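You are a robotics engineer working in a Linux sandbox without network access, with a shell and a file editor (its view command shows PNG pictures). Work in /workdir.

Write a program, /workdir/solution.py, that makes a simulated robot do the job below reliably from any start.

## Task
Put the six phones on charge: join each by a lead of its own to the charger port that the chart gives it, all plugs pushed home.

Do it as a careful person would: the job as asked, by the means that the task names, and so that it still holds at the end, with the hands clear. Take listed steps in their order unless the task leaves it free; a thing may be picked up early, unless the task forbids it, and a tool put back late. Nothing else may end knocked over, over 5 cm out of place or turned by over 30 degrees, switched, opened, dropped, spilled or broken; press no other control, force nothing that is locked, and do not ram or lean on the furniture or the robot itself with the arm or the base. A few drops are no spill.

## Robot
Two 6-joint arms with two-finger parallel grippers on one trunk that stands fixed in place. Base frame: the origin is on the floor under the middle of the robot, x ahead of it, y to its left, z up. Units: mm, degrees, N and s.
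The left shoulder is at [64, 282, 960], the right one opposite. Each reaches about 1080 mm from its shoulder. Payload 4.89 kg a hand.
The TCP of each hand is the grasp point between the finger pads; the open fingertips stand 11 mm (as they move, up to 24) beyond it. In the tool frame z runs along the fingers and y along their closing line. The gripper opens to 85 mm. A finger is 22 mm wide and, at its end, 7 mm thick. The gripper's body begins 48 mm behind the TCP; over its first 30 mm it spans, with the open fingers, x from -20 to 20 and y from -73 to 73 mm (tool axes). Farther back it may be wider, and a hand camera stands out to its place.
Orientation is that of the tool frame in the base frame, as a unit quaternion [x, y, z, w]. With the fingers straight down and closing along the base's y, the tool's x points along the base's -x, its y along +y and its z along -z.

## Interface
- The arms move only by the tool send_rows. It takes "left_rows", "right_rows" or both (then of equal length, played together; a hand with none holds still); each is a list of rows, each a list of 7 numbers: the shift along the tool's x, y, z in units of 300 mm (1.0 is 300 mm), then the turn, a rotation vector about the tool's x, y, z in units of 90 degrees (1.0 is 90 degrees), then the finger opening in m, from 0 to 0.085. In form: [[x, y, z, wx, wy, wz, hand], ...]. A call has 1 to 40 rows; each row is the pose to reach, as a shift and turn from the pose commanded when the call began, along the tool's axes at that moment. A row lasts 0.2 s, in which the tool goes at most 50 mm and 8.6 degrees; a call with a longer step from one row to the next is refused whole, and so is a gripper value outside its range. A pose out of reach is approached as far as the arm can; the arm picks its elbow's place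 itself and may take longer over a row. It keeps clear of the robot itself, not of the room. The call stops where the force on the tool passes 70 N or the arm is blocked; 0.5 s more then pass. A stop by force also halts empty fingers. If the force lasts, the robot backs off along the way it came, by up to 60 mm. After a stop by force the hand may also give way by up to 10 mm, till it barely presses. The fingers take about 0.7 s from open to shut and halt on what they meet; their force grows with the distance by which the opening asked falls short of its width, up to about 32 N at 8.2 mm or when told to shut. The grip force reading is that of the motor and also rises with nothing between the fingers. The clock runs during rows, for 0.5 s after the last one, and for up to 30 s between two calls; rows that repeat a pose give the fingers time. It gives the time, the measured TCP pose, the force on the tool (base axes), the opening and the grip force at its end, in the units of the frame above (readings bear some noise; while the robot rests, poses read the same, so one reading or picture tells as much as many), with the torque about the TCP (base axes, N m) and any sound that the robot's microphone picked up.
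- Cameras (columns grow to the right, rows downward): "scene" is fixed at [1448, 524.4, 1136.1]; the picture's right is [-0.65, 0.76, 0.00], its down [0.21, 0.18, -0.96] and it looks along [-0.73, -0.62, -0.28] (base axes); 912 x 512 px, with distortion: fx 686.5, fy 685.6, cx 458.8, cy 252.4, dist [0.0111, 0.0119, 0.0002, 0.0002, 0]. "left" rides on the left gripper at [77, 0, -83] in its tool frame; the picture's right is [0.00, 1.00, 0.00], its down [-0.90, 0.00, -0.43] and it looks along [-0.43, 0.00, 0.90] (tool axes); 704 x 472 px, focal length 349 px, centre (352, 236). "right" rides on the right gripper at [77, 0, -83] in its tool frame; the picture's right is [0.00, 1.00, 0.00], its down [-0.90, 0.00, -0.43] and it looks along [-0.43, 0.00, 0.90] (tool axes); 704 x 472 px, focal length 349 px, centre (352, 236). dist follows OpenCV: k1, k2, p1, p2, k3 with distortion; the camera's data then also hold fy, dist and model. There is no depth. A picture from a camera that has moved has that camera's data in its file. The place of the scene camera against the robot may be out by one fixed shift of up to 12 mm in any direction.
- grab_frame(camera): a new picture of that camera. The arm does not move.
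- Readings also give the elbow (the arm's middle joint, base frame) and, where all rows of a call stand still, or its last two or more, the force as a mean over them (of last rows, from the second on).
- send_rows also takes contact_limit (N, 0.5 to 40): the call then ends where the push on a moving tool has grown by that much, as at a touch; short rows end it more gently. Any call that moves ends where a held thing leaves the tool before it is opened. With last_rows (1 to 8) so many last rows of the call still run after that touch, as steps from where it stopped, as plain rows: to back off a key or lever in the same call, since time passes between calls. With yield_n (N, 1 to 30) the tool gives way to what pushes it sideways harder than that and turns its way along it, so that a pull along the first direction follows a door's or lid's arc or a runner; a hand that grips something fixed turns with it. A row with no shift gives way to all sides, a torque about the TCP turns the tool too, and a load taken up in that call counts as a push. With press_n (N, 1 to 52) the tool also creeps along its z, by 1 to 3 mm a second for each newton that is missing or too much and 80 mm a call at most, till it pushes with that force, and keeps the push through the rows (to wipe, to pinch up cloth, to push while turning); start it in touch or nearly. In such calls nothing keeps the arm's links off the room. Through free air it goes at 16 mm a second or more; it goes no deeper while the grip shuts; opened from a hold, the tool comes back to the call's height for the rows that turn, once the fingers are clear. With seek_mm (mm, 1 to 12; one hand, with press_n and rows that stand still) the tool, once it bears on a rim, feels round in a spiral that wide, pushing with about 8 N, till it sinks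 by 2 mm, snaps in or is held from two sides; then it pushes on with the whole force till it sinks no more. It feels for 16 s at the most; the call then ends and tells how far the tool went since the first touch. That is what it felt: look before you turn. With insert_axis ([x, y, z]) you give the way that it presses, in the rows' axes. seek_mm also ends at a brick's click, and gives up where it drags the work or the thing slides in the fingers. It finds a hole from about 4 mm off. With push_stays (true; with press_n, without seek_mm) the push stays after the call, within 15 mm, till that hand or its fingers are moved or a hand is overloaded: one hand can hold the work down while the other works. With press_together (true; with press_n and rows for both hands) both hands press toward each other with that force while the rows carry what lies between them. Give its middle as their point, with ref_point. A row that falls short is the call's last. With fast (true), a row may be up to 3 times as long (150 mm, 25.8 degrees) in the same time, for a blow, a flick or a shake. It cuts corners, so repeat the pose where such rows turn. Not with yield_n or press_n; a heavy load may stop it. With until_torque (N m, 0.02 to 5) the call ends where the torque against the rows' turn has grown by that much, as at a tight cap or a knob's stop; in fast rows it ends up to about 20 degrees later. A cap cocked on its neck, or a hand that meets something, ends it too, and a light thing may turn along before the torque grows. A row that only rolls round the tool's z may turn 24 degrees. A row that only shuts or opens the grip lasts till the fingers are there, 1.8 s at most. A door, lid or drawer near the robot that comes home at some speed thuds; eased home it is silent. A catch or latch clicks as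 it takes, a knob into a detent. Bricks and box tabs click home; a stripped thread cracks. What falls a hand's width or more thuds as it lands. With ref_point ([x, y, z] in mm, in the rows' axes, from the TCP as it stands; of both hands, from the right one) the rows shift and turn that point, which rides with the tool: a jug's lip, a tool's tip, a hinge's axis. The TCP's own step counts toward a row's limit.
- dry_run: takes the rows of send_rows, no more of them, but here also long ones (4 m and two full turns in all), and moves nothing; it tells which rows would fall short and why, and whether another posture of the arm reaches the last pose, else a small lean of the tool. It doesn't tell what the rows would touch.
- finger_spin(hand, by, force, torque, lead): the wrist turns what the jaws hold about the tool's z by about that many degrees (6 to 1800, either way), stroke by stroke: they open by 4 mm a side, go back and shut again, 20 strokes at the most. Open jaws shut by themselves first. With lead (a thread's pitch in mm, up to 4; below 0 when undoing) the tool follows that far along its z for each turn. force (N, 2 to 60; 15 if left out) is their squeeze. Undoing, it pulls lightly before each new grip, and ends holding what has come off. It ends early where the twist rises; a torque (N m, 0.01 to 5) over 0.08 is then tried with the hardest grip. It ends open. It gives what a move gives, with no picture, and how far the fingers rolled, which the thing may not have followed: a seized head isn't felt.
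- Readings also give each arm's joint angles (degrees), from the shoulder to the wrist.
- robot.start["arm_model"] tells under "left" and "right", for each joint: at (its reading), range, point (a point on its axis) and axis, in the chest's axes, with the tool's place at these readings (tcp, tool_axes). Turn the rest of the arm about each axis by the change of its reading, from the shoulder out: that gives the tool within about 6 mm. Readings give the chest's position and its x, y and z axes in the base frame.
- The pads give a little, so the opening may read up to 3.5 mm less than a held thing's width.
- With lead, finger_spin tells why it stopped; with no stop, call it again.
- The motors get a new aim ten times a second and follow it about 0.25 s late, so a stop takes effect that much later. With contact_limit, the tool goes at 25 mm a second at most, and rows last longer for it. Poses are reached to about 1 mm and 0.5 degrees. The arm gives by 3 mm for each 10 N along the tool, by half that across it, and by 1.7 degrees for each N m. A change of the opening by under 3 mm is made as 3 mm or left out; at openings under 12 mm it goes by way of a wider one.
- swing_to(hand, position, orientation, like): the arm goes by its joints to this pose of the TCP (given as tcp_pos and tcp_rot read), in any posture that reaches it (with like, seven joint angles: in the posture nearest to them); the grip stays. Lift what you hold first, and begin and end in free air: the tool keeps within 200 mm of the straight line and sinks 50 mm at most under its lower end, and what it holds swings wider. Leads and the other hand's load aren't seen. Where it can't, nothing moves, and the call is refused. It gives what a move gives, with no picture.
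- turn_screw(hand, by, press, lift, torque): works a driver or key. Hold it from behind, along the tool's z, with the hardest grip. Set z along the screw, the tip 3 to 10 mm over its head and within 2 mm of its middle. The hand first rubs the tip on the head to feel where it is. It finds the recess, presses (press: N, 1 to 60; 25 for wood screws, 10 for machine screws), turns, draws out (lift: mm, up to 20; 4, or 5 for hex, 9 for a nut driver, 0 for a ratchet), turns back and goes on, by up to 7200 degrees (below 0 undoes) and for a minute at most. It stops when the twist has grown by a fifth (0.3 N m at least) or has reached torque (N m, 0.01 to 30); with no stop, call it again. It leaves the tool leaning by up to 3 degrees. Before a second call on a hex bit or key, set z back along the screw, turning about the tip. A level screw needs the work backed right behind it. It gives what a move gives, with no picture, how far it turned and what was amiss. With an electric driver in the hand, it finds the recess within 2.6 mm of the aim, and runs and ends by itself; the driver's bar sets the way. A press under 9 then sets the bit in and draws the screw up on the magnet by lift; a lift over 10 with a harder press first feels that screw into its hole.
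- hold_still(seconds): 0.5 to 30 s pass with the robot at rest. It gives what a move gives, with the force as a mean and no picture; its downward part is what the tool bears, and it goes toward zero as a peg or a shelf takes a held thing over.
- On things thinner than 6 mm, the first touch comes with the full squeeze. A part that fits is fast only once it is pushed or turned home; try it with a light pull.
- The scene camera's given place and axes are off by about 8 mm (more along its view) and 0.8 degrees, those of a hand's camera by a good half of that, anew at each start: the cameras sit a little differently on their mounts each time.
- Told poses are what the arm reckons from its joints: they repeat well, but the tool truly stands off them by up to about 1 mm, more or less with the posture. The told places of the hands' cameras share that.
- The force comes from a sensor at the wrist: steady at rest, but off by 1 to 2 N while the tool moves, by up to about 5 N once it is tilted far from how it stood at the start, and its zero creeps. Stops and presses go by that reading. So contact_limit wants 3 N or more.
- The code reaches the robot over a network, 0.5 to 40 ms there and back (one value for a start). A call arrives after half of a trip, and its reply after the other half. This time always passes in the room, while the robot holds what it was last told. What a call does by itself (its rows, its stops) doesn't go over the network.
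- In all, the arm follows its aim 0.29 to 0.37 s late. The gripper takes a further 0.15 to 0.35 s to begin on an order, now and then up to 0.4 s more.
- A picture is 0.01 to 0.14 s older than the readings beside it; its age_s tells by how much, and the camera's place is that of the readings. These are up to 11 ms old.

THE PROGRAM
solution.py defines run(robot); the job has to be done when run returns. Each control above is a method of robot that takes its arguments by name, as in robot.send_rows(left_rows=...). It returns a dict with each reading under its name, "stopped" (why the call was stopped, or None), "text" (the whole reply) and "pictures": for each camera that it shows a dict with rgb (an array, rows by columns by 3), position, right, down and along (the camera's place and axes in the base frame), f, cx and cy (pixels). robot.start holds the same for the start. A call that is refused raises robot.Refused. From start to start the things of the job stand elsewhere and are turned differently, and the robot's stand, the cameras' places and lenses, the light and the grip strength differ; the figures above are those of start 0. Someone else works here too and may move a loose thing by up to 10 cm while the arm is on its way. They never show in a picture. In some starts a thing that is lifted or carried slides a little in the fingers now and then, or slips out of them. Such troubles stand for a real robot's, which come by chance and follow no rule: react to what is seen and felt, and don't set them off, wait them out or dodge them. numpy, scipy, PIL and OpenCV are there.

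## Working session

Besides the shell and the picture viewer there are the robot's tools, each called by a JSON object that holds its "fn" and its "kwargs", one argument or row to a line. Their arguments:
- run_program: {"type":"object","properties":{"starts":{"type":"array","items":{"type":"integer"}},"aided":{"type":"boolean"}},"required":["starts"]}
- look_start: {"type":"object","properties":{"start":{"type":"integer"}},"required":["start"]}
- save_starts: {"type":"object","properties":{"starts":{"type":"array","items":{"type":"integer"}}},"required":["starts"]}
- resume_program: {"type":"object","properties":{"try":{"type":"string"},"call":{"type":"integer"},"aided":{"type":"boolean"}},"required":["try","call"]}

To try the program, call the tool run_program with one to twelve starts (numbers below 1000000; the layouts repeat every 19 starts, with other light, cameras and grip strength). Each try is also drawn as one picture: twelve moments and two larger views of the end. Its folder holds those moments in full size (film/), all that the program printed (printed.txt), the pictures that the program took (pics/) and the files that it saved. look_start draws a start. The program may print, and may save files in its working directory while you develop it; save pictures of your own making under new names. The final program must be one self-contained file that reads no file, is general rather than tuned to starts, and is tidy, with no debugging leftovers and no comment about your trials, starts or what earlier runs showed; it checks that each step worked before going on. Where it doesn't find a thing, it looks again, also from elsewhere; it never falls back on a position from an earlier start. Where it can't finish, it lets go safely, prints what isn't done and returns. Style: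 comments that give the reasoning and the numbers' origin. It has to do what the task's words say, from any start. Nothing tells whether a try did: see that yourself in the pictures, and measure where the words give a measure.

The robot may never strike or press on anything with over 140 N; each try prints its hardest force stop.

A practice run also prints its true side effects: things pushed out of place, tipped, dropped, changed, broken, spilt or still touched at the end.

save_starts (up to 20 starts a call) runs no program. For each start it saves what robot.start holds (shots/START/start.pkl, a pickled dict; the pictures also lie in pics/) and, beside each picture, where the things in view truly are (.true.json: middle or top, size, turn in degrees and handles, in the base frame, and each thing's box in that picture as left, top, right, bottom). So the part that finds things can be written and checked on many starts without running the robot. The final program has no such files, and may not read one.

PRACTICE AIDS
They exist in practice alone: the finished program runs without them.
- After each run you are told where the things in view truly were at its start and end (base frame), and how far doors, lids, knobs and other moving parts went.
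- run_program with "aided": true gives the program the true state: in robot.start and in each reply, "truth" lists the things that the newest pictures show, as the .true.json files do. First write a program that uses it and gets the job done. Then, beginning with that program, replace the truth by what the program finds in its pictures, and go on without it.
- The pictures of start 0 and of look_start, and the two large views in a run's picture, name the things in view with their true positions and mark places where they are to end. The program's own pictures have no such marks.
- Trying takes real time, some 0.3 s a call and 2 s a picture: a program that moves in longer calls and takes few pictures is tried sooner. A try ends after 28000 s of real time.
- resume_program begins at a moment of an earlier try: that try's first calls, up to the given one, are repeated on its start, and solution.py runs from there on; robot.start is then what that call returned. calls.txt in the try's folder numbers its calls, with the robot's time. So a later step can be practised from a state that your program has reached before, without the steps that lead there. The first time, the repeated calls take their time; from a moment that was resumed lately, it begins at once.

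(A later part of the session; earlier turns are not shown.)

```bash
cd /workdir; cat src/50_survey.py; cat dev/debug.py
```

```text
# --------------------------------------------------------------------------------- the survey

class Hole:
    """A port or a phone's socket: the middle of its opening, and the kind of plug that it takes."""

    def __init__(self, name, kind, place):
        self.name, self.kind, self.place = name, kind, place
        self.partner = None  # the hole that the chart joins it to
        self.end = None  # the end of a lead that sits in it
        self.misses = 0  # how often a plug has not gone in since the hole was measured


class Surveyor:
    """Looks at the workplace with the right hand's camera, and keeps what it has measured."""

    def __init__(self, robot):
        self.robot, self.hand = robot, Hand(robot, 'right')
        self.mount = np.zeros(6)
        self.station = self.chart = None
        self.holes = []

    def look_from(self, pos, heading, pitch=0.0, roll=0.0):
        # The rows at rest let the fingers open and the arm stand still before the picture.
        dwell = 1 if self.hand.opening > 80 else 3
        self.hand.move(leg(pos, self.hand.leaned(pos, hand_frame(heading, pitch, roll)), 85, dwell=dwell))
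        return self.picture()

    def picture(self):
        reply = self.robot.grab_frame(camera='right')
        self.truth = reply.get('truth') or []  #D
        log('  picture', self.robot.n)  #D
        return View(reply['pictures']['right'], self.mount)

    def look_around(self, stands):
        """Pictures from stands given as across, ahead, height, turn, pitch and roll."""
        return [self.look_from(self.station.at(*stand[:3]), self.station.heading + stand[3], *stand[4:])
                for stand in stands]

    def find_station(self):
        """Find the rack from above, 350 mm over the table, and return that picture."""
        # The left hand makes room.  The right one turns close to the trunk, away from the board.
        Hand(self.robot, 'left').move(leg([520, 460, 1100]))
        self.hand.move(leg([min(self.hand.pos[0], 540), self.hand.pos[1], 1100]),
                       leg([560, -130, 1100], hand_frame(135)))
        for x, y in ((780, -130), (760, -30), (700, 100)):
            view = self.look_from(np.array([x, y, 1090.0]), 90, -10)
            if self.place_station(view):
                return view
        raise Trouble('the rack with the phones is not to be seen')

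    def place_station(self, view):
        rack = find_rack(view, USUAL_TABLE)
        if rack:
            middle, heading = rack
            self.station = Station(middle + CHARGER_AHEAD * direction(heading) - PHONE_TOP * UP, heading)
        return bool(rack)

    def measure_ports(self, views):
        """Set the station by the row of its six ports."""
        station = self.station
        offsets = (np.arange(6) - 2.5) * PORT_PITCH
        guesses = [station.at(offset, 0, PORT_HEIGHT) for offset in offsets]
        found = [find_hole(good_views(views, guess, station.heading), guess, station.heading,
                           PORT_SIZE, (6, 7, 5)) for guess in guesses]
        log('ports', [(station.local(place), round(contrast, 2)) for place, contrast in found])  #D
        clear = np.array([contrast > 0.35 for _, contrast in found])
        if clear.sum() < 4:
            raise Trouble("the charger's ports are not clearly seen")
        places = np.array([place for place, _ in found])[clear]
        run, middle = np.polyfit(offsets[clear], places, 1)
        self.station = Station(middle - PORT_HEIGHT * UP, np.degrees(np.arctan2(run[1], run[0])) + 90)
        log('station', self.station.origin, self.station.heading)  #D

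    def measure_socket(self, views, guess):
        """The phones lie loose, so each socket is sought by itself, at the shelf's height."""
        station = self.station
        place, contrast = find_hole(good_views(views, guess, station.heading), guess, station.heading,
                                    SOCKET_SIZE, (12, 6, 0))
        log('socket', station.local(place), round(contrast, 2))  #D
        return place if contrast > 0.2 else None

    def measure_again(self, socket):
        """A phone may have been nudged since the survey."""
        across = self.station.local(socket.place)[0]
        views = self.look_around([(min(across, 115) + aside, -10, 135, 0, -35, 0) for aside in (-70, 0)])
        place = self.measure_socket(views, socket.place + AXIS_DROP * UP)
        if place is not None:
            socket.place[:2] = place[:2]

    def feel_height(self):
        """Touch the charger's top between two numbers: the hand's own reckoning of heights is up
        to 1 mm off, and the fingers have to stop just short of the table."""
        station, hand = self.station, self.hand
        top = station.at(0, -18, CHARGER_TOP + FINGER_LENGTH)
        hand.move(leg(top + 60 * UP, hand_frame(station.heading), 0, dwell=2), leg(top + 5 * UP, dwell=2))
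        if hand.travel(leg(top - 5 * UP, step=1.5), contact_limit=4):
            raise Trouble("the charger's top is not where it was seen")
        log('felt', hand.pos[2] - top[2])  #D
        station.origin[2] += hand.pos[2] - top[2]
        hand.move(leg(top + 60 * UP))

    def read_chart(self, views, phones):
        """The phones' places in the rack in the order of the chart's rows."""
        for stand in ((20, 0, 240, 0, -45, 0), (90, 0, 240, 0, -45, 0), (-60, 0, 240, 0, -45, 0), None):
            for view in views:
                reading = self.chart.read(view, phones)
                if reading:
                    order, paper = reading
                    self.station.cast = paper[0] / paper[2]
                    return order
            views = self.look_around([stand] if stand else [])
        raise Trouble('the chart cannot be read')

    def survey(self):
        """Measure the station's holes, and pair them as the chart says."""
        above = self.find_station()
        # The hand is turned about each of its axes for the calibration; the lower stands face
        # the openings, and two of the others the chart.
        views = [above] + self.look_around([
            (70, 0, 210, 45, 0, 15), (50, 0, 230, 5, -45, 0), (-70, 0, 230, 20, -45, 0),
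            (-100, 20, 200, -40, 0, -15), (-120, -10, 122, 0, -35, 0), (0, -10, 122, 0, -35, 0),
            (115, -10, 125, 0, -35, 0)])
        features = calibrate(views, self.mount)
        self.place_station(above)
        self.measure_ports(views)
        station = self.station
        self.chart = Chart(features, station)
        phones = phone_colours(above, station)
        sockets = []
        for slot in range(6):
            guess = station.at((slot - 2.5) * PHONE_PITCH, -CHARGER_AHEAD, SOCKET_HEIGHT)
            place = self.measure_socket(views, guess)
            sockets.append(Hole('phone %d in the rack' % (slot + 1), SMALL, guess if place is None else place))
        order = self.read_chart(views[2:4], phones)
        self.feel_height()
        for socket in sockets:
            socket.place[2] = station.table + SOCKET_HEIGHT - AXIS_DROP
        slots = range(6) if first_port_is_nearest(above, station) else range(5, -1, -1)
        ports = [Hole('port %d' % (row + 1), WIDE, station.at((slot - 2.5) * PORT_PITCH, 0, PORT_HEIGHT - AXIS_DROP))
                 for row, slot in enumerate(slots)]
        # The chart lists the ports from 1 to 6, top down.
        for port, slot in zip(ports, order):
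            port.partner, sockets[slot].partner = sockets[slot], port
        self.holes = ports + sockets


class Counting:
    def __init__(self, robot): self.r, self.n, self.start, self.Refused = robot, 0, robot.start, robot.Refused
    def __getattr__(self, name):
        def call(**kw):
            self.n += 1
            return getattr(self.r, name)(**kw)
        return call
def P2(p): return p and (p.kind.name, p.front, p.heading, p.white, p.score, p.tilt)
def P1(t): return t and Plug(WIDE if t[0] == 'wide' else SMALL, *t[1:])
def dump(job):
    st, H, E = job.station, job.holes, job.ends
    pickle.dump(dict(n=job.robot.n, mount=job.mount, station=(st.origin, st.heading, st.cast), chart=job.chart.__dict__,
        holes=[(h.name, h.kind.name, h.place, H.index(h.partner)) for h in H],
        ends=[(P2(e.plug), e.white, E.index(e.twin), (H.index(e.hole), H.index(e.goal)) if e.hole else None, {k: v for k, v in e.__dict__.items() if k in ('failures', 'shifts', 'fumbles', 'setbacks', 'searched', 'eye')}) for e in E],
        extra={k: v for k, v in job.__dict__.items() if k in ('bias', 'troubles')}), open('state_%03d.pkl' % job.robot.n, 'wb'))
def restore(job, path):
    D = pickle.load(open(path, 'rb')); job.mount[:] = D['mount']; job.station = Station(*D['station'][:2]); job.station.cast = D['station'][2]
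    job.chart = Chart.__new__(Chart); job.chart.__dict__ = D['chart']; job.__dict__.update(D['extra'])
    H = job.holes = [Hole(name, WIDE if kind == 'wide' else SMALL, place) for name, kind, place, _ in D['holes']]
    for h, d in zip(H, D['holes']): h.partner = H[d[3]]
    E = job.ends = [End(P1(d[0]), np.array([785, 100, 1110.])) for d in D['ends']]
    for e, d in zip(E, D['ends']):
        e.white, e.twin = d[1], E[d[2]]
        if isinstance(d[4], dict): e.__dict__.update(d[4])
        if d[3] is not None: e.hole, e.goal = (H[d[3]],) * 2 if isinstance(d[3], int) else (H[d[3][0]], H[d[3][1]]); e.hole.end = e
    job.robot.n = D['n']; job.survey = lambda: None
def peek(job, tag=''):
    job.picture(); hand, hold = job.hand, job.hold
    if hold:
        c = hand.pos + hand.axes @ hold.front + (hold.kind.length - hold.kind.tip_length) / 2 * job.station.ahead
        for t in job.truth:
            if t['name'].startswith(hold.kind.name) and np.linalg.norm(t['centre'] - c) < 14: log('   in hand', tag, t['centre'] - c, (t['yaw'] - 90) % 360, t['tilt'], t['foot_top_z'])
def truths(job, c): return [t for T in job.all_truth for t in T if 'plug' in t['name'] and np.linalg.norm(t['centre'] - c) < 6][-1:]
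Job.truths = truths
class Abort(Exception): pass
_step, _picture, _recover = Job.step, Surveyor.picture, Job.recover
def step(self, *a):
    dump(self); log('-- state', self.robot.n); self.n_steps = getattr(self, 'n_steps', 0) + 1
    if self.n_steps > MAX_STEPS: self.picture(); raise Abort
    return _step(self, *a)
def recover(self):
    self.n_troubles = getattr(self, 'n_troubles', 0) + 1
    if self.n_troubles > MAX_TROUBLES: self.picture(); raise Abort
    return _recover(self)
def picture(self):
    view = _picture(self)
    self.all_truth = getattr(self, 'all_truth', [])[-7:] + [self.truth]
    if self.truth: pickle.dump((self.robot.n, self.truth), open('truth.pkl', 'ab'))
    return view
Job.step, Job.recover, Job.peek, Surveyor.picture = step, recover, peek, picture
MAX_TROUBLES, MAX_STEPS = 18, 60
def begin(robot):
    LOG[0] = open('log.txt', 'w', buffering=1)
    resumed = robot.start['clock'] > 0
    if 'arm_model' not in robot.start: robot.start['arm_model'] = {s: dict(point=[[60, y, 0]]) for s, y in (('left', 420), ('right', -420))}
    job = Job(Counting(robot))
    if resumed: restore(job, '/workdir/' + open('/workdir/dev/resume.txt').read().strip())
    return job
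def run(robot):
    job = begin(robot)
    try: job.work(); job.look_around(job.OVERVIEWS[:1])
    except Trouble as trouble: print('Stopped:', trouble)
    except Abort: print('ABORT')
    print('Not done:', [hole.name for hole in job.holes if not hole.end], 'troubles', getattr(job, 'n_troubles', 0), job.hand.pops)
```

```bash
cd /workdir; sed -n 1,350p src/60_skills.py
```

```text
# --------------------------------------------------------------------------- handling a plug

CARRY_HEIGHT = 92.0  # of the fingertips: over the phones and the cables that hang from them
UPRIGHT_REACH = 927.0  # from the shoulder, of an upright hand at the table
GIVE = 0.42  # mm that the hand gives for each N along a plug, as read after pushes
PLAIN = 900  # the oddness up to which a grasp is better than sliding the plug first
EASY = 350  # that up to which a place is worth sliding it to
LANDINGS = range(-44, 36, 4)  # how far behind a grasp the open fingers may come down
FOLLOWS = 0.92  # the share of a fingertip's way that a plug pressed under it goes along

# The gripper as boxes: half width, half depth less half the opening, and the span along the tool.
HULL = np.array([(11, 6, 5, 24.8), (11, 9, -13, 5), (14, 30, -48, -13), (20, 55, -78, -48),
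                 (40, 35, -150, -78), (55, 45, -300, -150)])
FINGER_FRONT = np.array([-FINGER_WIDTH / 2, 0, FINGER_LENGTH])  # between the tips' front corners


class End:
    """One end of a lead, followed from picture to picture and into its hole."""

    def __init__(self, plug, eye):
        self.plug, self.eye = plug, eye  # as last seen, and from where
        self.kind, self.white = plug.kind, plug.white
        self.twin = None
        self.hole = self.goal = None  # the hole that it sits in, and the one that it is meant for
        self.failures = self.shifts = 0
        self.setbacks = 0  # failures since it was last in the fingers or set free
        self.fumbles = 0  # grasps that failed where it is now
        self.hint = None  # a doubtful sighting, with its eye, that the next close look is to try
        self.doubts = 0  # how often it was put in afresh because it looked askew
        self.searched = []  # where it was sought in vain since it was last in the fingers


class Hold:
    """An end in the fingers.  `front` is the middle of its body's front face in the tool's axes;
    the plug is level when the hand has this pitch and roll, unless the hold is only `rough`."""

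    def __init__(self, end, front, pitch, roll=0.0, rough=False):
        self.end, self.kind = end, end.kind
        self.front, self.pitch, self.roll, self.rough = front, pitch, roll, rough
        self.source = end.hole  # the hole that it was taken from, if any
        self.deep = bool(roll)  # whether the fingertips stand out well beyond the plug


class Grasp:
    """A way to take a plug by its flanks: with this turn, pitch and roll against the plug."""

    def __init__(self, plug, turn, pitch, roll, table, pitches):
        self.turn, self.pitch, self.roll = turn, pitch, roll
        kind, skew, heading = plug.kind, np.radians(abs(turn)), plug.heading + turn
        # Only a plug that lay flat, taken nearly square with a pitch that suits its hole, can go
        # straight there.  Any other is levelled first, and has to stand out of the fingers for it.
        self.rough = bool(plug.tilt or plug.middle[2] > table + 5 or pitch not in pitches or roll > 2)
        depth = kind.height / 2 - (1.2 if self.rough else 0.4)
        self.opening = kind.width * np.cos(skew) + 30 * np.sin(skew) + 8
        self.axes = hand_frame(heading, pitch + plug.tilt, roll)
        # The fingers stay 3 mm short of the plug's front, and more where they will lean over it.
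        lead = 3 + 18 * np.tan(np.radians(np.clip(pitch, 0, 15))) - kind.length / 2
        depth -= FINGER_WIDTH * np.sin(np.radians(max(-pitch, 0)))
        corner = plug.middle + hand_frame(heading, plug.tilt) @ [lead, 0, depth]
        lowest = min((self.axes @ [x * FINGER_WIDTH, y * (self.opening / 2 + FINGER_THICK), 0])[2]
                     for x in (0, 1) for y in (-1, 1))
        # Rolled, the lower finger is set right on the table, as it rises while the grip shuts.
        corner[2] = max(corner[2], table + 0.4 - 0.12 * roll - lowest)
        self.pos = corner - self.axes @ FINGER_FRONT
        self.over = self.pos + (kind.height + 1.5) * UP  # where the shut fingers just clear the plug
        # When rolled, the upper finger must still meet 3.4 mm of the flank, whose edges are round.
        raised = ((self.opening - 8 + kind.width) / 2 + FINGER_THICK) * np.sin(np.radians(roll))
        self.bites = raised < kind.height - 3.4


def plug_axis(pitch):
    """The way from a held plug's tip to its cable, in the tool's axes."""
    return hand_frame(0, pitch).T @ direction(0)


def touches(pos, axes, opening, end):
    """Whether the gripper at this pose would touch that end.  A sideways push of only 3 N levers
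    a plug out of its seat, so one in a hole is given twice the room that errors of sight ask for."""
    points, girths = end.plug.spine()
    x, y, z = ((points - pos) @ axes).T[..., None]
    width, depth, back, front = HULL.T
    room = 3.0 if end.hole else 1.5
    girths = girths[:, None] + room
    return ((abs(x) < width + 1 + room) & (abs(y) < depth + opening / 2 + girths)
            & (z > back) & (z < front + girths)).any()


def overlap(plug, other):
    """Whether two plugs overlap as seen from above."""
    (points, girths), (other_points, other_girths) = plug.spine(), other.spine()
    apart = np.linalg.norm(points[:, None, :2] - other_points[:, :2], axis=2)
    return (apart < girths[:, None] + other_girths).any()


class Handler(Surveyor):
    """The things that the hand can do with one plug."""

    def __init__(self, robot):
        super().__init__(robot)
        self.ends = []
        self.hold = None
        self.bias = 0.0  # by how much the holes were felt to lie across from their seen places
        self.dice = np.random.default_rng(0)

    def whim(self, end):
        """A random cost that grows with an end's failures, so that no try repeats the last one."""
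        return min(end.failures, 4) * self.dice.random()

    def across(self, point):
        return self.station.local(point)[0]

    def overreach(self, plug):
        """By how much a plug lies beyond the reach of an upright hand."""
        return np.linalg.norm((plug.middle - self.hand.shoulder)[:2]) - UPRIGHT_REACH

    def reaches(self, pos, axes):
        """Whether the arm gets to this pose.  Leaning far, it would bring the housing of its
        wrist, which stands out by 70 mm, down on the phones."""
        forearm = self.hand.forearm(pos, axes)
        return (forearm is not None and self.chart.clears(*forearm)
                and not self.station.holds(forearm[1], 70))

    def fits(self, pos, axes, opening, ends=()):
        """Whether the arm reaches this pose, clear of the chart, the furniture and these ends."""
        if not self.reaches(pos, axes):
            return False
        hull = pos + np.array([[x * width, y * (depth + opening / 2), z]
                               for width, depth, back, front in HULL for x in (-1, 1)
                               for y in (-1, 0, 1) for z in np.linspace(back, front, 4)]) @ axes.T
        return not (self.station.holds(hull, 0.5).any()
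                    or any(touches(pos, axes, opening, end) for end in ends))

    def seated(self):
        return [end for end in self.ends if end.hole]

    def loose(self):
        return [end for end in self.ends if not end.hole]

    def rise(self, **options):
        """Lift the hand to the carrying height, back along its fingers as far as they lean away
        from the robot; tell whether it got there."""
        hand, across = self.hand, self.station.across
        lift = self.station.table + CARRY_HEIGHT + FINGER_LENGTH - hand.pos[2]
        lean = max(hand.axes[:, 2] @ across, 0) / max(-hand.axes[2, 2], 0.6)
        return lift <= 0 or hand.travel(leg(hand.pos + min(lift, 10) * UP, step=5),
                                        leg(hand.pos + lift * (UP - lean * across), step=30), **options)

    def above(self, pos, axes):
        """The leg to the carrying height over a pose."""
        over = np.append(pos[:2], self.station.table + CARRY_HEIGHT + FINGER_LENGTH)
        return leg(over, self.hand.leaned(over, axes), step=35, dwell=1)

    def look_at(self, end):
        """Measure a loose plug from 200 mm, from above and from 125 mm to its side, with the open
        fingers over all cables.  Return both pictures."""
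        station, (rough, eye) = self.station, end.hint or (end.plug, end.eye)
        off_square = wrapped(2 * (rough.heading - station.heading)) / 2
        heading = station.heading + np.clip(off_square - np.clip(off_square, -30, 30), -30, 60)
        tops = []
        for aside in (125, 0):
            for roll in range(0, 50, 4):
                axes = hand_frame(heading, 0, roll)
                pos = rough.middle + aside * direction(heading + 90) - (112 + 1.5 * roll) * axes[:, 2]
                if self.hand.forearm(pos, axes) is not None:
                    break
            tops.append(Tabletop(self.look_from(pos, heading, 0, roll), station))
        plug, best = locate(rough, eye, tops[1], tops[0]), tops[1]
        log('close', plug)  #D
        # A plug in the open scores 0.7, one among cables 0.55, and cables alone up to 0.45.
        if plug.score < 0.62:
            overlay = Overlay(tops)
            sink = rough.middle[2] - station.table - end.kind.height / 2
            lying = overlay.plug_near(rough.moved(-sink * UP), [end.kind])
            log('  lying', lying)  #D
            if lying.score > plug.score + 0.04:
                plug, best = lying, overlay
        for t in self.truth:  #D
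            if 'plug' in t['name'] and np.linalg.norm(t['centre'] - plug.middle) < 15: log('   truth', t['name'], t['centre'] - plug.at((plug.kind.length - plug.kind.tip_length) / 2), (t['yaw'] - 90) % 360, 'tilt', 90 - t['tilt'])  #D
        end.hint = None
        other = best.plug_near(plug, [WIDE if plug.kind is SMALL else SMALL])
        log('  other %.2f' % other.score) if other.score > plug.score - 0.1 else 0  #D
        if plug.score < max(0.48, other.score - 0.07):
            end.searched.append(rough.middle)
            raise Trouble('the %s plug is not where it was seen' % end.kind.name)
        plug.measured = best is tops[1] and plug.score > 0.6
        end.plug, end.eye = plug, tops[1].eye
        return tops

    def plan_grasp(self, plug, pitches, others, limit, shove=False):
        """The plainest grasp that the arm can make among these other ends, or None.

        `pitches` are those that suit its hole, and `limit` is the greatest oddness allowed.  The
        pads square a plug that lies up to 20 degrees off their line.  Pitched backward, they only
        catch its rear corners.  Rolled far, or rolled and turned, the upper one may ride up on the
        plug and tip it over.  With `shove` the fingers may push a loose plug out of their way.
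        """
        def oddness(choice):
            turn, pitch, roll = choice
            return (np.square(choice) @ [1, 0.5, 4] + 3 * abs(turn) * roll + 200 * (pitch not in pitches)
                    + 100 * (roll > 6) + PLAIN * (pitch < -5 or roll > 8))

        if any(other.hole and overlap(plug, other.plug) for other in others):
            return None
        choices = itertools.product(range(-20, 21, 5), range(-20, 31, 5), range(0, 13, 2))
        for choice in sorted(choices, key=oddness):
            if oddness(choice) > limit:
                break
            grasp = Grasp(plug, *choice, self.station.table, pitches)
            if grasp.bites and any(self.lands(grasp, back * direction(plug.heading), others)
                                   for back in (LANDINGS if shove else [0])):
                return grasp
        return None

    def lands(self, grasp, offset, others):
        """Whether the open fingers can come down so far from a grasp, clear of the other ends,
        and slide from there to the grasp without meeting one that sits in a hole."""
        seated = [other for other in others if other.hole]
        return (self.fits(grasp.pos + offset, grasp.axes, grasp.opening, others)
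                and all(self.fits(grasp.pos + share * offset, grasp.axes, grasp.opening, seated)
                        for share in ((0, 0.5) if offset.any() else ())))

    def way_in(self, end, over, axes, tops, grasp=None):
        """Where the fingers had best come down: by how much beside a plug, and how much behind it,
        and about how many cables they will meet even so.

        From the side, the shut fingers push away a cable that hangs along and above the plug.  From
        behind or before it, the open fingers of a `grasp` push away one that lies across it.  But
        they must not land on a cable, nor sweep a low one over the plug, which would take it along.
        A place is taken to be filled if all the pictures show the same colour there.
        """
        station, plug = self.station, end.plug
        sideways, backward = direction(plug.heading - 90), direction(plug.heading)
        across, along = np.meshgrid(np.arange(-40, 41), np.arange(-58, 49))
        heights = np.arange(-plug.kind.height, 80, 2)
        places = np.array([grid(over + axes @ [0, 0, FINGER_LENGTH] + height * UP, sideways, backward,
                                across[0], along[:, 0]) for height in heights])
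        filled = np.min([top.read(top.without(other.plug for other in self.loose()),
                                  top.as_seen(np.concatenate(places))) for top in tops], 0)
        filled = filled.max(2).reshape(places.shape[:3])
        # Cables sink toward the table on their way from the phones, so the rest is likely a mirage.
        beside, ahead, height = np.moveaxis(station.local(places), -1, 0)
        filled *= np.where(height < np.maximum(SOCKET_HEIGHT - 0.4 * ahead, 18), 1, 0.3)
        high, low = filled[heights > -2].max(0), filled[heights < 10].max(0)
        level = filled[abs(heights - 4) < 6].max(0)
        # Close to the phones their cables do not show against the charger; yet caught on its edge
        # there, a cable would lever its plug out.  Each runs somewhere in a band 16 mm wide.
        for other in self.seated():
            high += 0.3 * ((other.kind is SMALL) & (ahead[0] < 45)
                           & (abs(beside[0] - self.across(other.hole.place)) < 8))

        def crossed(layer, footprint):
            """About 1 if a cable runs through the footprint."""
            return min(layer[footprint].sum() / (20 * CABLE_WIDTH), 1.2)

        def risk(choice):
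            aside, back = choice
            row = abs(along - back) < FINGER_WIDTH / 2 + 2
            risk = (crossed(high, row & (abs(across - aside) < 9)) + abs(aside) / 150 + abs(back) / 100
                    + 0.7 * crossed(level, row & (abs(across - aside / 2) < abs(aside) / 2 + 9))
                    + 0.2 * (back < 0) + 0.2 * self.whim(end))
            if grasp:
                risk += crossed(low, row & (abs(abs(across) - grasp.opening / 2 - FINGER_THICK / 2) < 4))
            return risk

        def possible(aside, back):
            others = [other for other in self.ends if other is not end]
            return (self.fits(over + aside * sideways + back * backward, axes, 0, self.seated())
                    and (not grasp or self.lands(grasp, back * backward, others)))

        choices = sorted(itertools.product(range(-30, 31, 6), LANDINGS if grasp else [0]), key=risk)
        aside, back = next((choice for choice in choices if possible(*choice)), (0, 0))
        log('  way', aside, back, '%.2f of %.2f' % (risk((aside, back)), risk((0, 0))))  #D
        return aside * sideways, back * backward, risk((aside, back))

    def hemmed(self, plug, tops):
        """Whether a cable runs along a plug's flank.  The fingers would pinch it too, and fling its
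        lead about.  One that is high above the plug shows there in only one of the pictures."""
        slanted, top = tops
        foot = np.append(plug.front[:2], self.station.table + CABLE_WIDTH / 2)
        places = [grid(foot, direction(plug.heading + turn), direction(plug.heading),
                       plug.kind.width / 2 + np.arange(2, 5.1, 0.5), np.arange(2, plug.kind.length + 1))
                  for turn in (-90, 90)]
        others = top.without([plug]).sum(2)
        return any(np.minimum(top.read(others, top.as_seen(flank)),
                              slanted.read(slanted.cover, slanted.as_seen(flank))).max(1).mean() > 0.65
                   for flank in places)

    def come_over(self, end, over, axes, aside):
        """Bring the shut fingers down by so much `aside` of a plug, and then to just above it."""
        hand, entry = self.hand, over + aside
        high = entry - 85 * axes[:, 2] / -axes[2, 2]
        hand.move(leg(high, hand.leaned(high, axes), 0, dwell=2), leg(entry - 35 * axes[:, 2], axes, step=30))
        # The force reading wanders while the hand moves, so one stop may be a false one.
        if not hand.travel(leg(entry, step=5, dwell=1), leg(over, step=5, dwell=1), contact_limit=5):
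            hand.travel(leg(np.append(hand.pos[:2], over[2]), step=3), leg(over, step=3, dwell=1), contact_limit=5)
        if np.linalg.norm(hand.pos - over) > 4:
            raise Trouble('the way to the %s plug is barred' % end.kind.name)

    def take(self, end, grasp, aside, back):
        """Pick up a loose plug, with the fingers coming down so far `aside` and `back` from it."""
        hand, kind, plug = self.hand, end.kind, end.plug
        log('take', plug, grasp.turn, grasp.pitch, grasp.roll)  #D
        self.come_over(end, grasp.over + back, grasp.axes, aside)
        hand.grip(grasp.opening)
        # On their way along the plug the fingertips keep 1.5 mm off the table, or they would jam.
        down = grasp.pos + back + 1.5 * back.any() * UP
        if not hand.travel(leg(down, step=2), contact_limit=4):
            # They stand on something; if that is a cable, they can pass over it and still bite.
            if hand.pos[2] - grasp.pos[2] > CABLE_WIDTH + 1:
                raise Trouble('something lies beside the %s plug' % kind.name)
            hand.travel(leg(hand.pos + (0.4 + back.any() - 0.1 * grasp.roll) * UP))
        if back.any():
            if not hand.travel(leg(np.append(grasp.pos[:2], hand.aim[2]), step=4, dwell=1), contact_limit=5):
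                raise Trouble('a cable holds the fingers off the %s plug' % kind.name)
            hand.travel(leg(hand.aim - 1.5 * UP))
        hand.grip(0)
        if hand.gap > kind.width + 2.2 and hand.pos[2] < grasp.pos[2] + 2:
            # A cable is caught along with the plug: take the plug above it.
            hand.grip(grasp.opening)
            hand.travel(leg(np.append(grasp.pos[:2], grasp.pos[2] + CABLE_WIDTH - grasp.rough)))
            hand.grip(0)
        if not -1.5 < hand.gap - kind.width < 2.2:
            if not plug.measured:
                end.searched.append(plug.middle)
            raise Trouble('the fingers closed to %.1f mm on the %s plug' % (hand.gap, kind.name))
        # The pads turn the plug about its middle until it lies square between them.
        front = hand.axes.T @ (plug.middle - hand.pos) * [1, 0, 1] - kind.length / 2 * plug_axis(grasp.pitch)
        log('hold', front, hand.gap)  #D
        self.hold = Hold(end, front, grasp.pitch, rough=grasp.rough or not plug.measured)
        end.fumbles, end.setbacks, end.searched = 0, 0, []
        if back @ plug.axis > 0:
            # The cable that was pushed forward lies on the tip, which is drawn out from under it.
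            hand.travel(leg(hand.pos + back + 5 * plug.axis + 2 * UP, step=5), contact_limit=6)
        # A stop at the very start comes from a cable under a fingertip, not from one over the plug.
        low = hand.pos[2] + 8
        if not (self.rise(contact_limit=6) or hand.pos[2] < low and self.rise(contact_limit=6)):
            raise Trouble('the %s plug is caught under something, or has slipped' % kind.name)
        self.check_hold()

    def check_hold(self):
        """The grip's width tells whether the plug is still there, and has not rolled in it."""
        kind, gap = self.hold.kind, self.hand.gap
        if self.hold.roll:
            # The pads give by 0.2 mm; another 0.4 mm are lost when the plug rolls by 14 degrees.
            sound = -0.6 < gap - np.hypot(kind.width, kind.height) < 2
        else:
            sound = abs(gap - kind.width) < 2
        if not sound:
```

```bash
cd /workdir; sed -n 351,700p src/60_skills.py
```

```text
            raise Trouble('the fingers are %.1f mm apart with the %s plug' % (gap, kind.name))

    def held_front(self):
        return self.hand.pos + self.hand.axes @ self.hold.front

    def put_down(self, laid):
        """Lay the held plug on the table like this one."""
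        hand, hold = self.hand, self.hold
        log('put down', laid)  #D
        axes = hand_frame(laid.heading, hold.pitch, hold.roll)
        pos = laid.front - axes @ hold.front
        self.rise()
        hand.turn_toward(axes)
        hand.travel(self.above(pos, axes), leg(pos + 20 * UP, hand.leaned(pos + 20 * UP, axes), step=25, dwell=1))
        hand.travel(leg(pos - UP, step=3), contact_limit=4)
        hold.end.plug = laid
        self.let_go()

    def let_go(self):
        if not self.hand.opening:
            self.hand.grip(self.hand.gap + 9)
        self.hold = None
        self.rise()

    def slide(self, end, shift, turn, tops, nearer=0):
        """Press a fingertip on a plug and draw it along over the table by this shift and turn.

        This needs no room beside the plug, and the hand may lean as far as the reach asks for.
        A plug at the very limit of that is first drawn a short way, and pressed so much `nearer`.
        """
        hand, plug, kind, way = self.hand, end.plug, end.kind, shift / FOLLOWS
        # The finger begins on the plug's trailing side, as it creeps forward over it.
        sideways = direction(plug.heading - 90)
        early = np.clip((shift - way) @ sideways / 2, 2 - kind.width / 2, kind.width / 2 - 2)
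        early += np.copysign(nearer, shift @ sideways)
        sink = (plug.middle[2] - self.station.table - kind.height / 2) * UP

        def stroke(back, skew, roll):
            """Poses along the way, with the hand growing as upright as the reach allows."""
            spot = plug.at(kind.length / 2 + back) + early * sideways + kind.height / 2 * UP

            def pose(share, last_roll):
                axes = hand_frame(plug.heading + skew + share * turn, 0, roll + share * (last_roll - roll))
                edge = [0, -np.sign(roll) * FINGER_THICK, FINGER_LENGTH]
                return spot + share * way - axes @ edge, axes

            rolls = np.sign(roll) * np.arange(6, abs(roll), 3)
            last_roll = next((less for less in rolls if self.reaches(*pose(1, less - 2 * np.sign(roll)))), roll)
            return (pose(share, last_roll) for share in np.linspace(0, 1, 5))

        def oddness(choice):
            back, skew, roll = choice
            return (3 * abs(back) + abs(wrapped(2 * skew)) / 8 + abs(roll) + 8 * self.whim(end)
                    + abs(wrapped(plug.heading + skew - self.station.heading)) / 10)

        # Near the robot, a hand that leans far would fold the arm up against itself.
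        lean = 48 if self.overreach(plug) > -60 else 24
        choices = (itertools.product((0, -7), range(-180, 180, 5), range(36, lean + 1)) if nearer else
                   itertools.product((0, 8, 16), range(-180, 180, 15), range(-lean, lean + 1, 3)))
        choice = next((choice for choice in sorted(choices, key=oddness)
                       if all(self.fits(pos - sink, axes, 0, self.seated()) for pos, axes in stroke(*choice))), None)
        if not choice and nearer < kind.width / 2 - 3:
            return self.slide(end, shift * min(22 / np.linalg.norm(shift), 1), 0, tops, nearer + 1.5)
        if not choice:
            raise Trouble('the %s plug at %s is out of reach' % (kind.name, plug.middle.round()))
        log('slide', plug, shift[:2], '%.0f' % turn, 'near', nearer, 'hand', *choice)  #D
        (first, axes), *others = stroke(*choice)
        over = first + (2 + 0.25 * abs(plug.tilt)) * UP
        self.come_over(end, over, axes, self.way_in(end, over, axes, tops)[0])
        hand.travel(leg(first - sink - 6 * UP, step=2), contact_limit=4)
        # 1.2 mm beyond the touch make some 4 N.  At over 10 mm a second the fingertip would skid.
        pressed = (hand.pos[2] - first[2] - 1.2) * UP
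        log('  pressed', pressed[2])  #D
        hand.travel(leg(first + pressed, dwell=1),
                    *(leg(pos + pressed, axes, step=1.8) for pos, axes in others),
                    leg(dwell=1), leg(others[-1][0] + pressed + 5 * UP), contact_limit=9)
        end.plug = plug.moved(shift - sink, turn)
        self.rise(contact_limit=5)

    def pitches_for(self, hole):
        """With which pitches of the hand a plug from the table can be put into this hole."""
        station, good = self.station, []
        for pitch in (0, 5, 10, 15):
            seat = hole.place - hand_frame(station.heading, pitch) @ [-14 - 0.3 * pitch, 0, 21]
            if all(self.reaches(seat + ahead * station.ahead, hand_frame(station.heading, pitch, 1))
                   for ahead in (0, hole.kind.tip_length + 5)):
                good.append(pitch)
        return good

    def press(self, force, way, stretch):
        """Push that way with this force during the leg; return whether a plug snapped in."""
        hand, snaps = self.hand, self.hand.snaps
        hand.travel(stretch, press_n=force, insert_axis=[float(x) for x in hand.aim_axes.T @ way])
        # The commanded pose now lies deeper than the hand, by what the arm gives.
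        hand.aim = hand.pos - GIVE * (hand.force @ way) * way
        return hand.snaps > snaps

    def level(self, hole):
        """Press the held plug on the charger's top, with the hand pitched as this hole needs it.

        The plug turns between the pads until it lies flat, and the hand's height then tells how
        deep it sits in them.
        """
        hand, station, hold, kind = self.hand, self.station, self.hold, self.hold.kind
        cables = [self.across(end.hole.place) for end in self.seated() if end.kind is SMALL]
        choices = itertools.product(self.pitches_for(hole), range(-135, 136, 5))

        def room(across):
            """How far this spot is from the cables that cross the charger, which may bend aside."""
            return min((abs(across - cable) for cable in cables), default=np.inf)

        for pitch, across in sorted(choices, key=lambda choice: (
                8 * abs(choice[0] - hold.pitch / 2) + abs(choice[1] - self.across(hole.place))
                + 4 * max(38 - room(choice[1]), 0))):
            axes = hand_frame(station.heading, pitch)
            # It turns about the middle of what the pads cover of it.
            pivot = kind.length / 2 + 5 * (hold.pitch < 0)
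            front = hold.front + pivot * (plug_axis(hold.pitch) - plug_axis(pitch))
            # At the charger's front edge, the tip stays 8 mm clear of the shelf.
            flat = station.at(across, -kind.length - 2, CHARGER_TOP + kind.height / 2)
            pos = flat - axes @ front
            if room(across) > 27 and self.reaches(pos + 25 * UP, axes) and self.reaches(pos, axes):
                break
        else:
            return
        # Until it has turned, one end of the plug hangs lower.
        hover = pos + (16 + 0.4 * abs(pitch - hold.pitch)) * UP
        hand.move(self.above(pos, axes), leg(hover, axes, step=20, dwell=1))
        self.peek('before level')  #D
        # Against the full grip, 10 N turn it only half way; 30 N leave it within a degree.
        self.press(30, -UP, leg(dwell=12))
        deeper = flat[2] - (hand.pos + hand.axes @ front)[2]
        log('level', across, hold.pitch, pitch, '%.1f' % deeper)  #D
        hold.front, hold.pitch, hold.rough = front + hand.axes.T @ (deeper * UP), pitch, False
        hand.travel(leg(pos + 8 * UP, step=5), self.above(pos, axes))
        self.check_hold()

    def depth_in(self, hole):
        return self.hold.kind.tip_length - (self.held_front() - hole.place) @ self.station.ahead

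    def rock(self, hole):
        """Push a plug that has found the opening, and rock it; return whether it snapped in.

        The snap takes some 16 N, and a plug that is more than 3 degrees askew jams half way.  One
        from the table mostly has its nose too low, one from a socket too high.
        """
        hand, station = self.hand, self.station
        pos, axes, nose = hand.pos, hand.axes, 1 if self.hold.deep else -1
        for pitch, roll in ((0, 0), (4, 0), (0, 4), (0, -4), (8, 0), (-4, 0), (-8, 0), (0, 0)):
            turn = Rotation.from_rotvec(nose * pitch * axes[:, 1] + roll * station.ahead, degrees=True)
            to, to_axes = hole.place + turn.apply(pos - hole.place), turn.as_matrix() @ axes
            if self.reaches(to, to_axes):
                slack = hand.aim + hand.aim_axes @ self.hold.front - (to + to_axes @ self.hold.front)
                to = to + (slack @ station.ahead) * station.ahead
                snapped = self.press(22, -station.ahead, leg(to, to_axes, step=1.5, dwell=4))
                log('  rock', pitch, roll, 'depth %.1f' % self.depth_in(hole), snapped)  #D
                if snapped:
                    return True
        return False

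    def grip_farther_back(self, hole):
        """If the fingers have got deeper than a plug goes, they have slid along it and bear on the
        hole's rim.  Then they take it 6 mm farther back, while its tip is held by the hole."""
        hand = self.hand
        if self.depth_in(hole) < self.hold.kind.tip_length + 1.5:
            return False
        log('  farther back')  #D
        hand.travel(leg(hand.pos, step=4, dwell=1))
        hand.grip(hand.gap + 4)
        hand.travel(leg(hand.pos + 6 * self.station.ahead, step=3, dwell=1))
        hand.grip(0)
        self.check_hold()
        return True

    def sidesteps(self, hole, end):
        """How far across from a hole the hand may come down with or for this end, the best first.

        Coming straight down, it cannot drive a cable before it.  But it passes beside one that
        hangs from a phone above, and then nudges it away: on the outside of that cable's bend, or
        if it is the end's own cable, on the inside, as it would get a twist otherwise.
        """
        for other in self.seated():
            apart = self.across(other.hole.place) - self.across(hole.place)
            if abs(apart) < 24 and other.hole.place[2] > hole.place[2] + 10:
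                outside = self.across(other.hole.place) - self.across(other.twin.plug.middle)
                side = np.copysign(28, -outside if other is end.twin else outside)
                return [apart + side, apart - side, 0]
        return [0, 20, -20]

    def try_hole(self, hole, attempt):
        """Feel for the hole with the held plug and push it home; return whether it snapped in."""
        hand, station, hold = self.hand, self.station, self.hold
        axes = hand_frame(station.heading, hold.pitch, hold.roll)
        seat = hole.place - axes @ hold.front
        before = seat + self.bias * station.across + (hold.kind.tip_length + 4) * station.ahead
        entry = sorted((before + offset * station.across + 3 * station.ahead
                        for offset in self.sidesteps(hole, hold.end)),
                       key=lambda place: not self.fits(place, axes, hole.kind.width + 4, self.seated()))[attempt]
        log('insert', hole.name, seat, self.bias, entry - before)  #D
        hand.move(self.above(entry, axes), leg(entry + 20 * UP, hand.leaned(entry, axes), step=20))
        clear = hand.travel(leg(entry, step=5, dwell=1), leg(before, axes, step=5, dwell=1), contact_limit=6)
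        self.check_hold()
        self.peek()  #D

        def drawn_back():
            out = hand.pos + max((before - hand.pos) @ station.ahead, 0) * station.ahead
            return leg(out, step=6, dwell=1)

        def poke(offset):
            """After a miss, push lightly: the rim could shift the plug in the fingers."""
            if depths:
                hand.travel(drawn_back())
                self.check_hold()
                hand.move(leg(before + 1.6 * (offset[0] * station.across + offset[1] * UP), axes, dwell=1))
            snapped = self.press(13 if depths else 22, -station.ahead, leg(dwell=9))
            depths[offset] = self.depth_in(hole)
            log('  try', *offset, 'depth %.1f' % depths[offset], snapped)  #D
            return snapped

        # An opening's funnel takes a plug from 1.1 mm off, so pokes 1.6 mm apart leave no gap.
        # The second is well beside the opening, and shows how deep one goes that misses it.
        depths, snapped = {}, False
        for offset in [(0, 0), (-3, 0), (1, 0), (-1, 0), (0, 1), (0, -1), (1, 1), (-1, 1), (1, -1), (-1, -1)] * clear:
            snapped, deepest = poke(offset), max(depths, key=depths.get)
            if not snapped and depths[deepest] > min(depths.values()) + 1.2:
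                snapped = ((deepest != offset and poke(deepest)) or self.rock(hole)
                           or self.grip_farther_back(hole) and self.rock(hole))
                break
            if snapped or depths[offset] < -5:
                break
        if snapped:
            self.bias += 0.5 * np.clip((hand.pos - seat) @ station.across - self.bias, -2, 2)
            hand.travel(leg(hand.pos, step=4, dwell=1))
            log('SEATED', hole.name, offset, 'off', hand.pos - seat, 'F', hand.force)  #D
        else:
            self.peek('failed')  #D
            hand.travel(drawn_back(), leg(entry, axes, step=8))
            self.rise()
            if min(depths.values(), default=0) > 4:
                raise Trouble('the %s plug has slid back between the fingers' % hold.kind.name)
        return snapped

    def insert(self, hole):
        """Put the held plug into the hole, push it home and let it go."""
        hold = self.hold
        for attempt in range(3):
            if (attempt or hold.rough) and not hold.deep:
                self.level(hole)
            if self.try_hole(hole, attempt):
                front = hole.place + self.bias * self.station.across
                hole.end, hold.end.hole, hold.end.failures = hold.end, hole, 0
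                hold.end.plug = Plug(hold.kind, front, self.station.heading, hold.end.white, 1.0)
                return self.let_go()
        hole.misses += 1
        raise Trouble('the plug does not go into %s' % hole.name)

    def unseat(self, end):
        """Note that an end has left its hole.  Its cable would lay it some way before the charger."""
        front = self.station.at(self.across(end.hole.place), 55, end.kind.height / 2)
        end.plug = end.plug.moved(front - end.plug.front)
        end.hole.end = end.hole = None
        end.fumbles = 0

    def grip_seated(self, end):
        """Close the fingers on a plug that sits in a hole.

        A plug picked off the table lies square to the fingers, so the hand must be upright to put
        it in, and upright it does not reach the farthest holes.  A plug meant for one of those is
        taken with the hand leaning outward.  At 28 degrees the pads bear on two opposite edges of
        the body, straight across its diagonal, and so do not twist it.
        """
        hand, station, kind, front = self.hand, self.station, end.kind, end.plug.front
        pitches = self.pitches_for(end.hole) if self.pitches_for(end.goal) else []
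        if pitches:
            pitch, roll = pitches[0], 0
            grasp = Grasp(end.plug, 0, pitch, roll, station.table, pitches)
            pos = grasp.pos
            asides = [offset * station.across for offset in self.sidesteps(end.hole, end)
                      if self.reaches(grasp.over + offset * station.across + 35 * UP, grasp.axes) or not offset]
            # A try that fails is followed by one from another side.
            end.fumbles += 1
            self.come_over(end, grasp.over + UP, grasp.axes, asides[(end.fumbles - 1) % len(asides)])
            hand.grip(grasp.opening)
        else:
            pitch, roll = 0, 28
            axes = hand_frame(station.heading, pitch, roll)
            # 8.5 mm behind the body's front, the lower finger clears the shelf.
            pos = front - axes @ [-19.5, 0, 14]
            hand.move(leg(pos - 40 * axes[:, 2], axes, kind.width + 12, dwell=3))
        if not hand.travel(leg(pos, step=4, dwell=2), contact_limit=5):
            raise Trouble('the way to the plug in %s is barred' % end.hole.name)
        hand.grip(0)
        if hand.gap < kind.height - 2:
            self.unseat(end)
            raise Trouble('a %s plug has left its hole' % kind.name)
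        if abs(hand.gap - kind.width) > 3.5:
            raise Trouble('the fingers closed to %.1f mm on the plug in %s' % (hand.gap, end.hole.name))
        self.hold = Hold(end, hand.axes.T @ (front - hand.pos) * [1, 0, 1], pitch, roll)

    def draw_out(self, end):
        """Take a plug out of its hole; return whether it sat fast, as a pop tells."""
        hand, pops = self.hand, len(self.hand.pops)
        self.grip_seated(end)
        self.unseat(end)
        hand.move(leg(hand.pos + 22 * self.station.ahead, step=3, dwell=1))
        self.hold.rough = len(hand.pops) == pops
        del hand.pops[pops:pops + 1]
        self.check_hold()
        self.rise(contact_limit=6)
        return not self.hold.rough

    def hang_out(self, spot):
        """Lift the held plug until its whole lead hangs free, and lower the other end on this spot.

        That draws the other plug out of any tangle and undoes any twist, so that it comes to lie
        flat and on top.  It hangs 400 mm under the hand, and lands 55 mm ahead of it.
        """
        hand, station, hold = self.hand, self.station, self.hold
        axes = hand_frame(station.heading, hold.pitch, hold.roll)
        high = spot - 10 * station.across - 55 * station.ahead + 450 * UP
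        lift = leg(high, hand.leaned(high, axes), step=10, dwell=6)
        # The force reading wanders while the hand moves, so one stop may be a false one.
        free = any(hand.travel(lift, contact_limit=4) for _ in range(2))
        log('hang', spot, hand.pos, free)  #D
        self.check_hold()
        twin = hold.end.twin
        if free:
            # The bend of its cable swings it round, away from the side that it is on in the lead.
            turn = station.heading + (70 if twin.kind is WIDE else -50) - twin.plug.heading
            twin.plug = twin.plug.moved(spot - twin.plug.middle, turn)
        low, low_axes = self.above(hand.pos, axes)[:2]
        hand.move(leg(low, low_axes, step=14, dwell=2))
```

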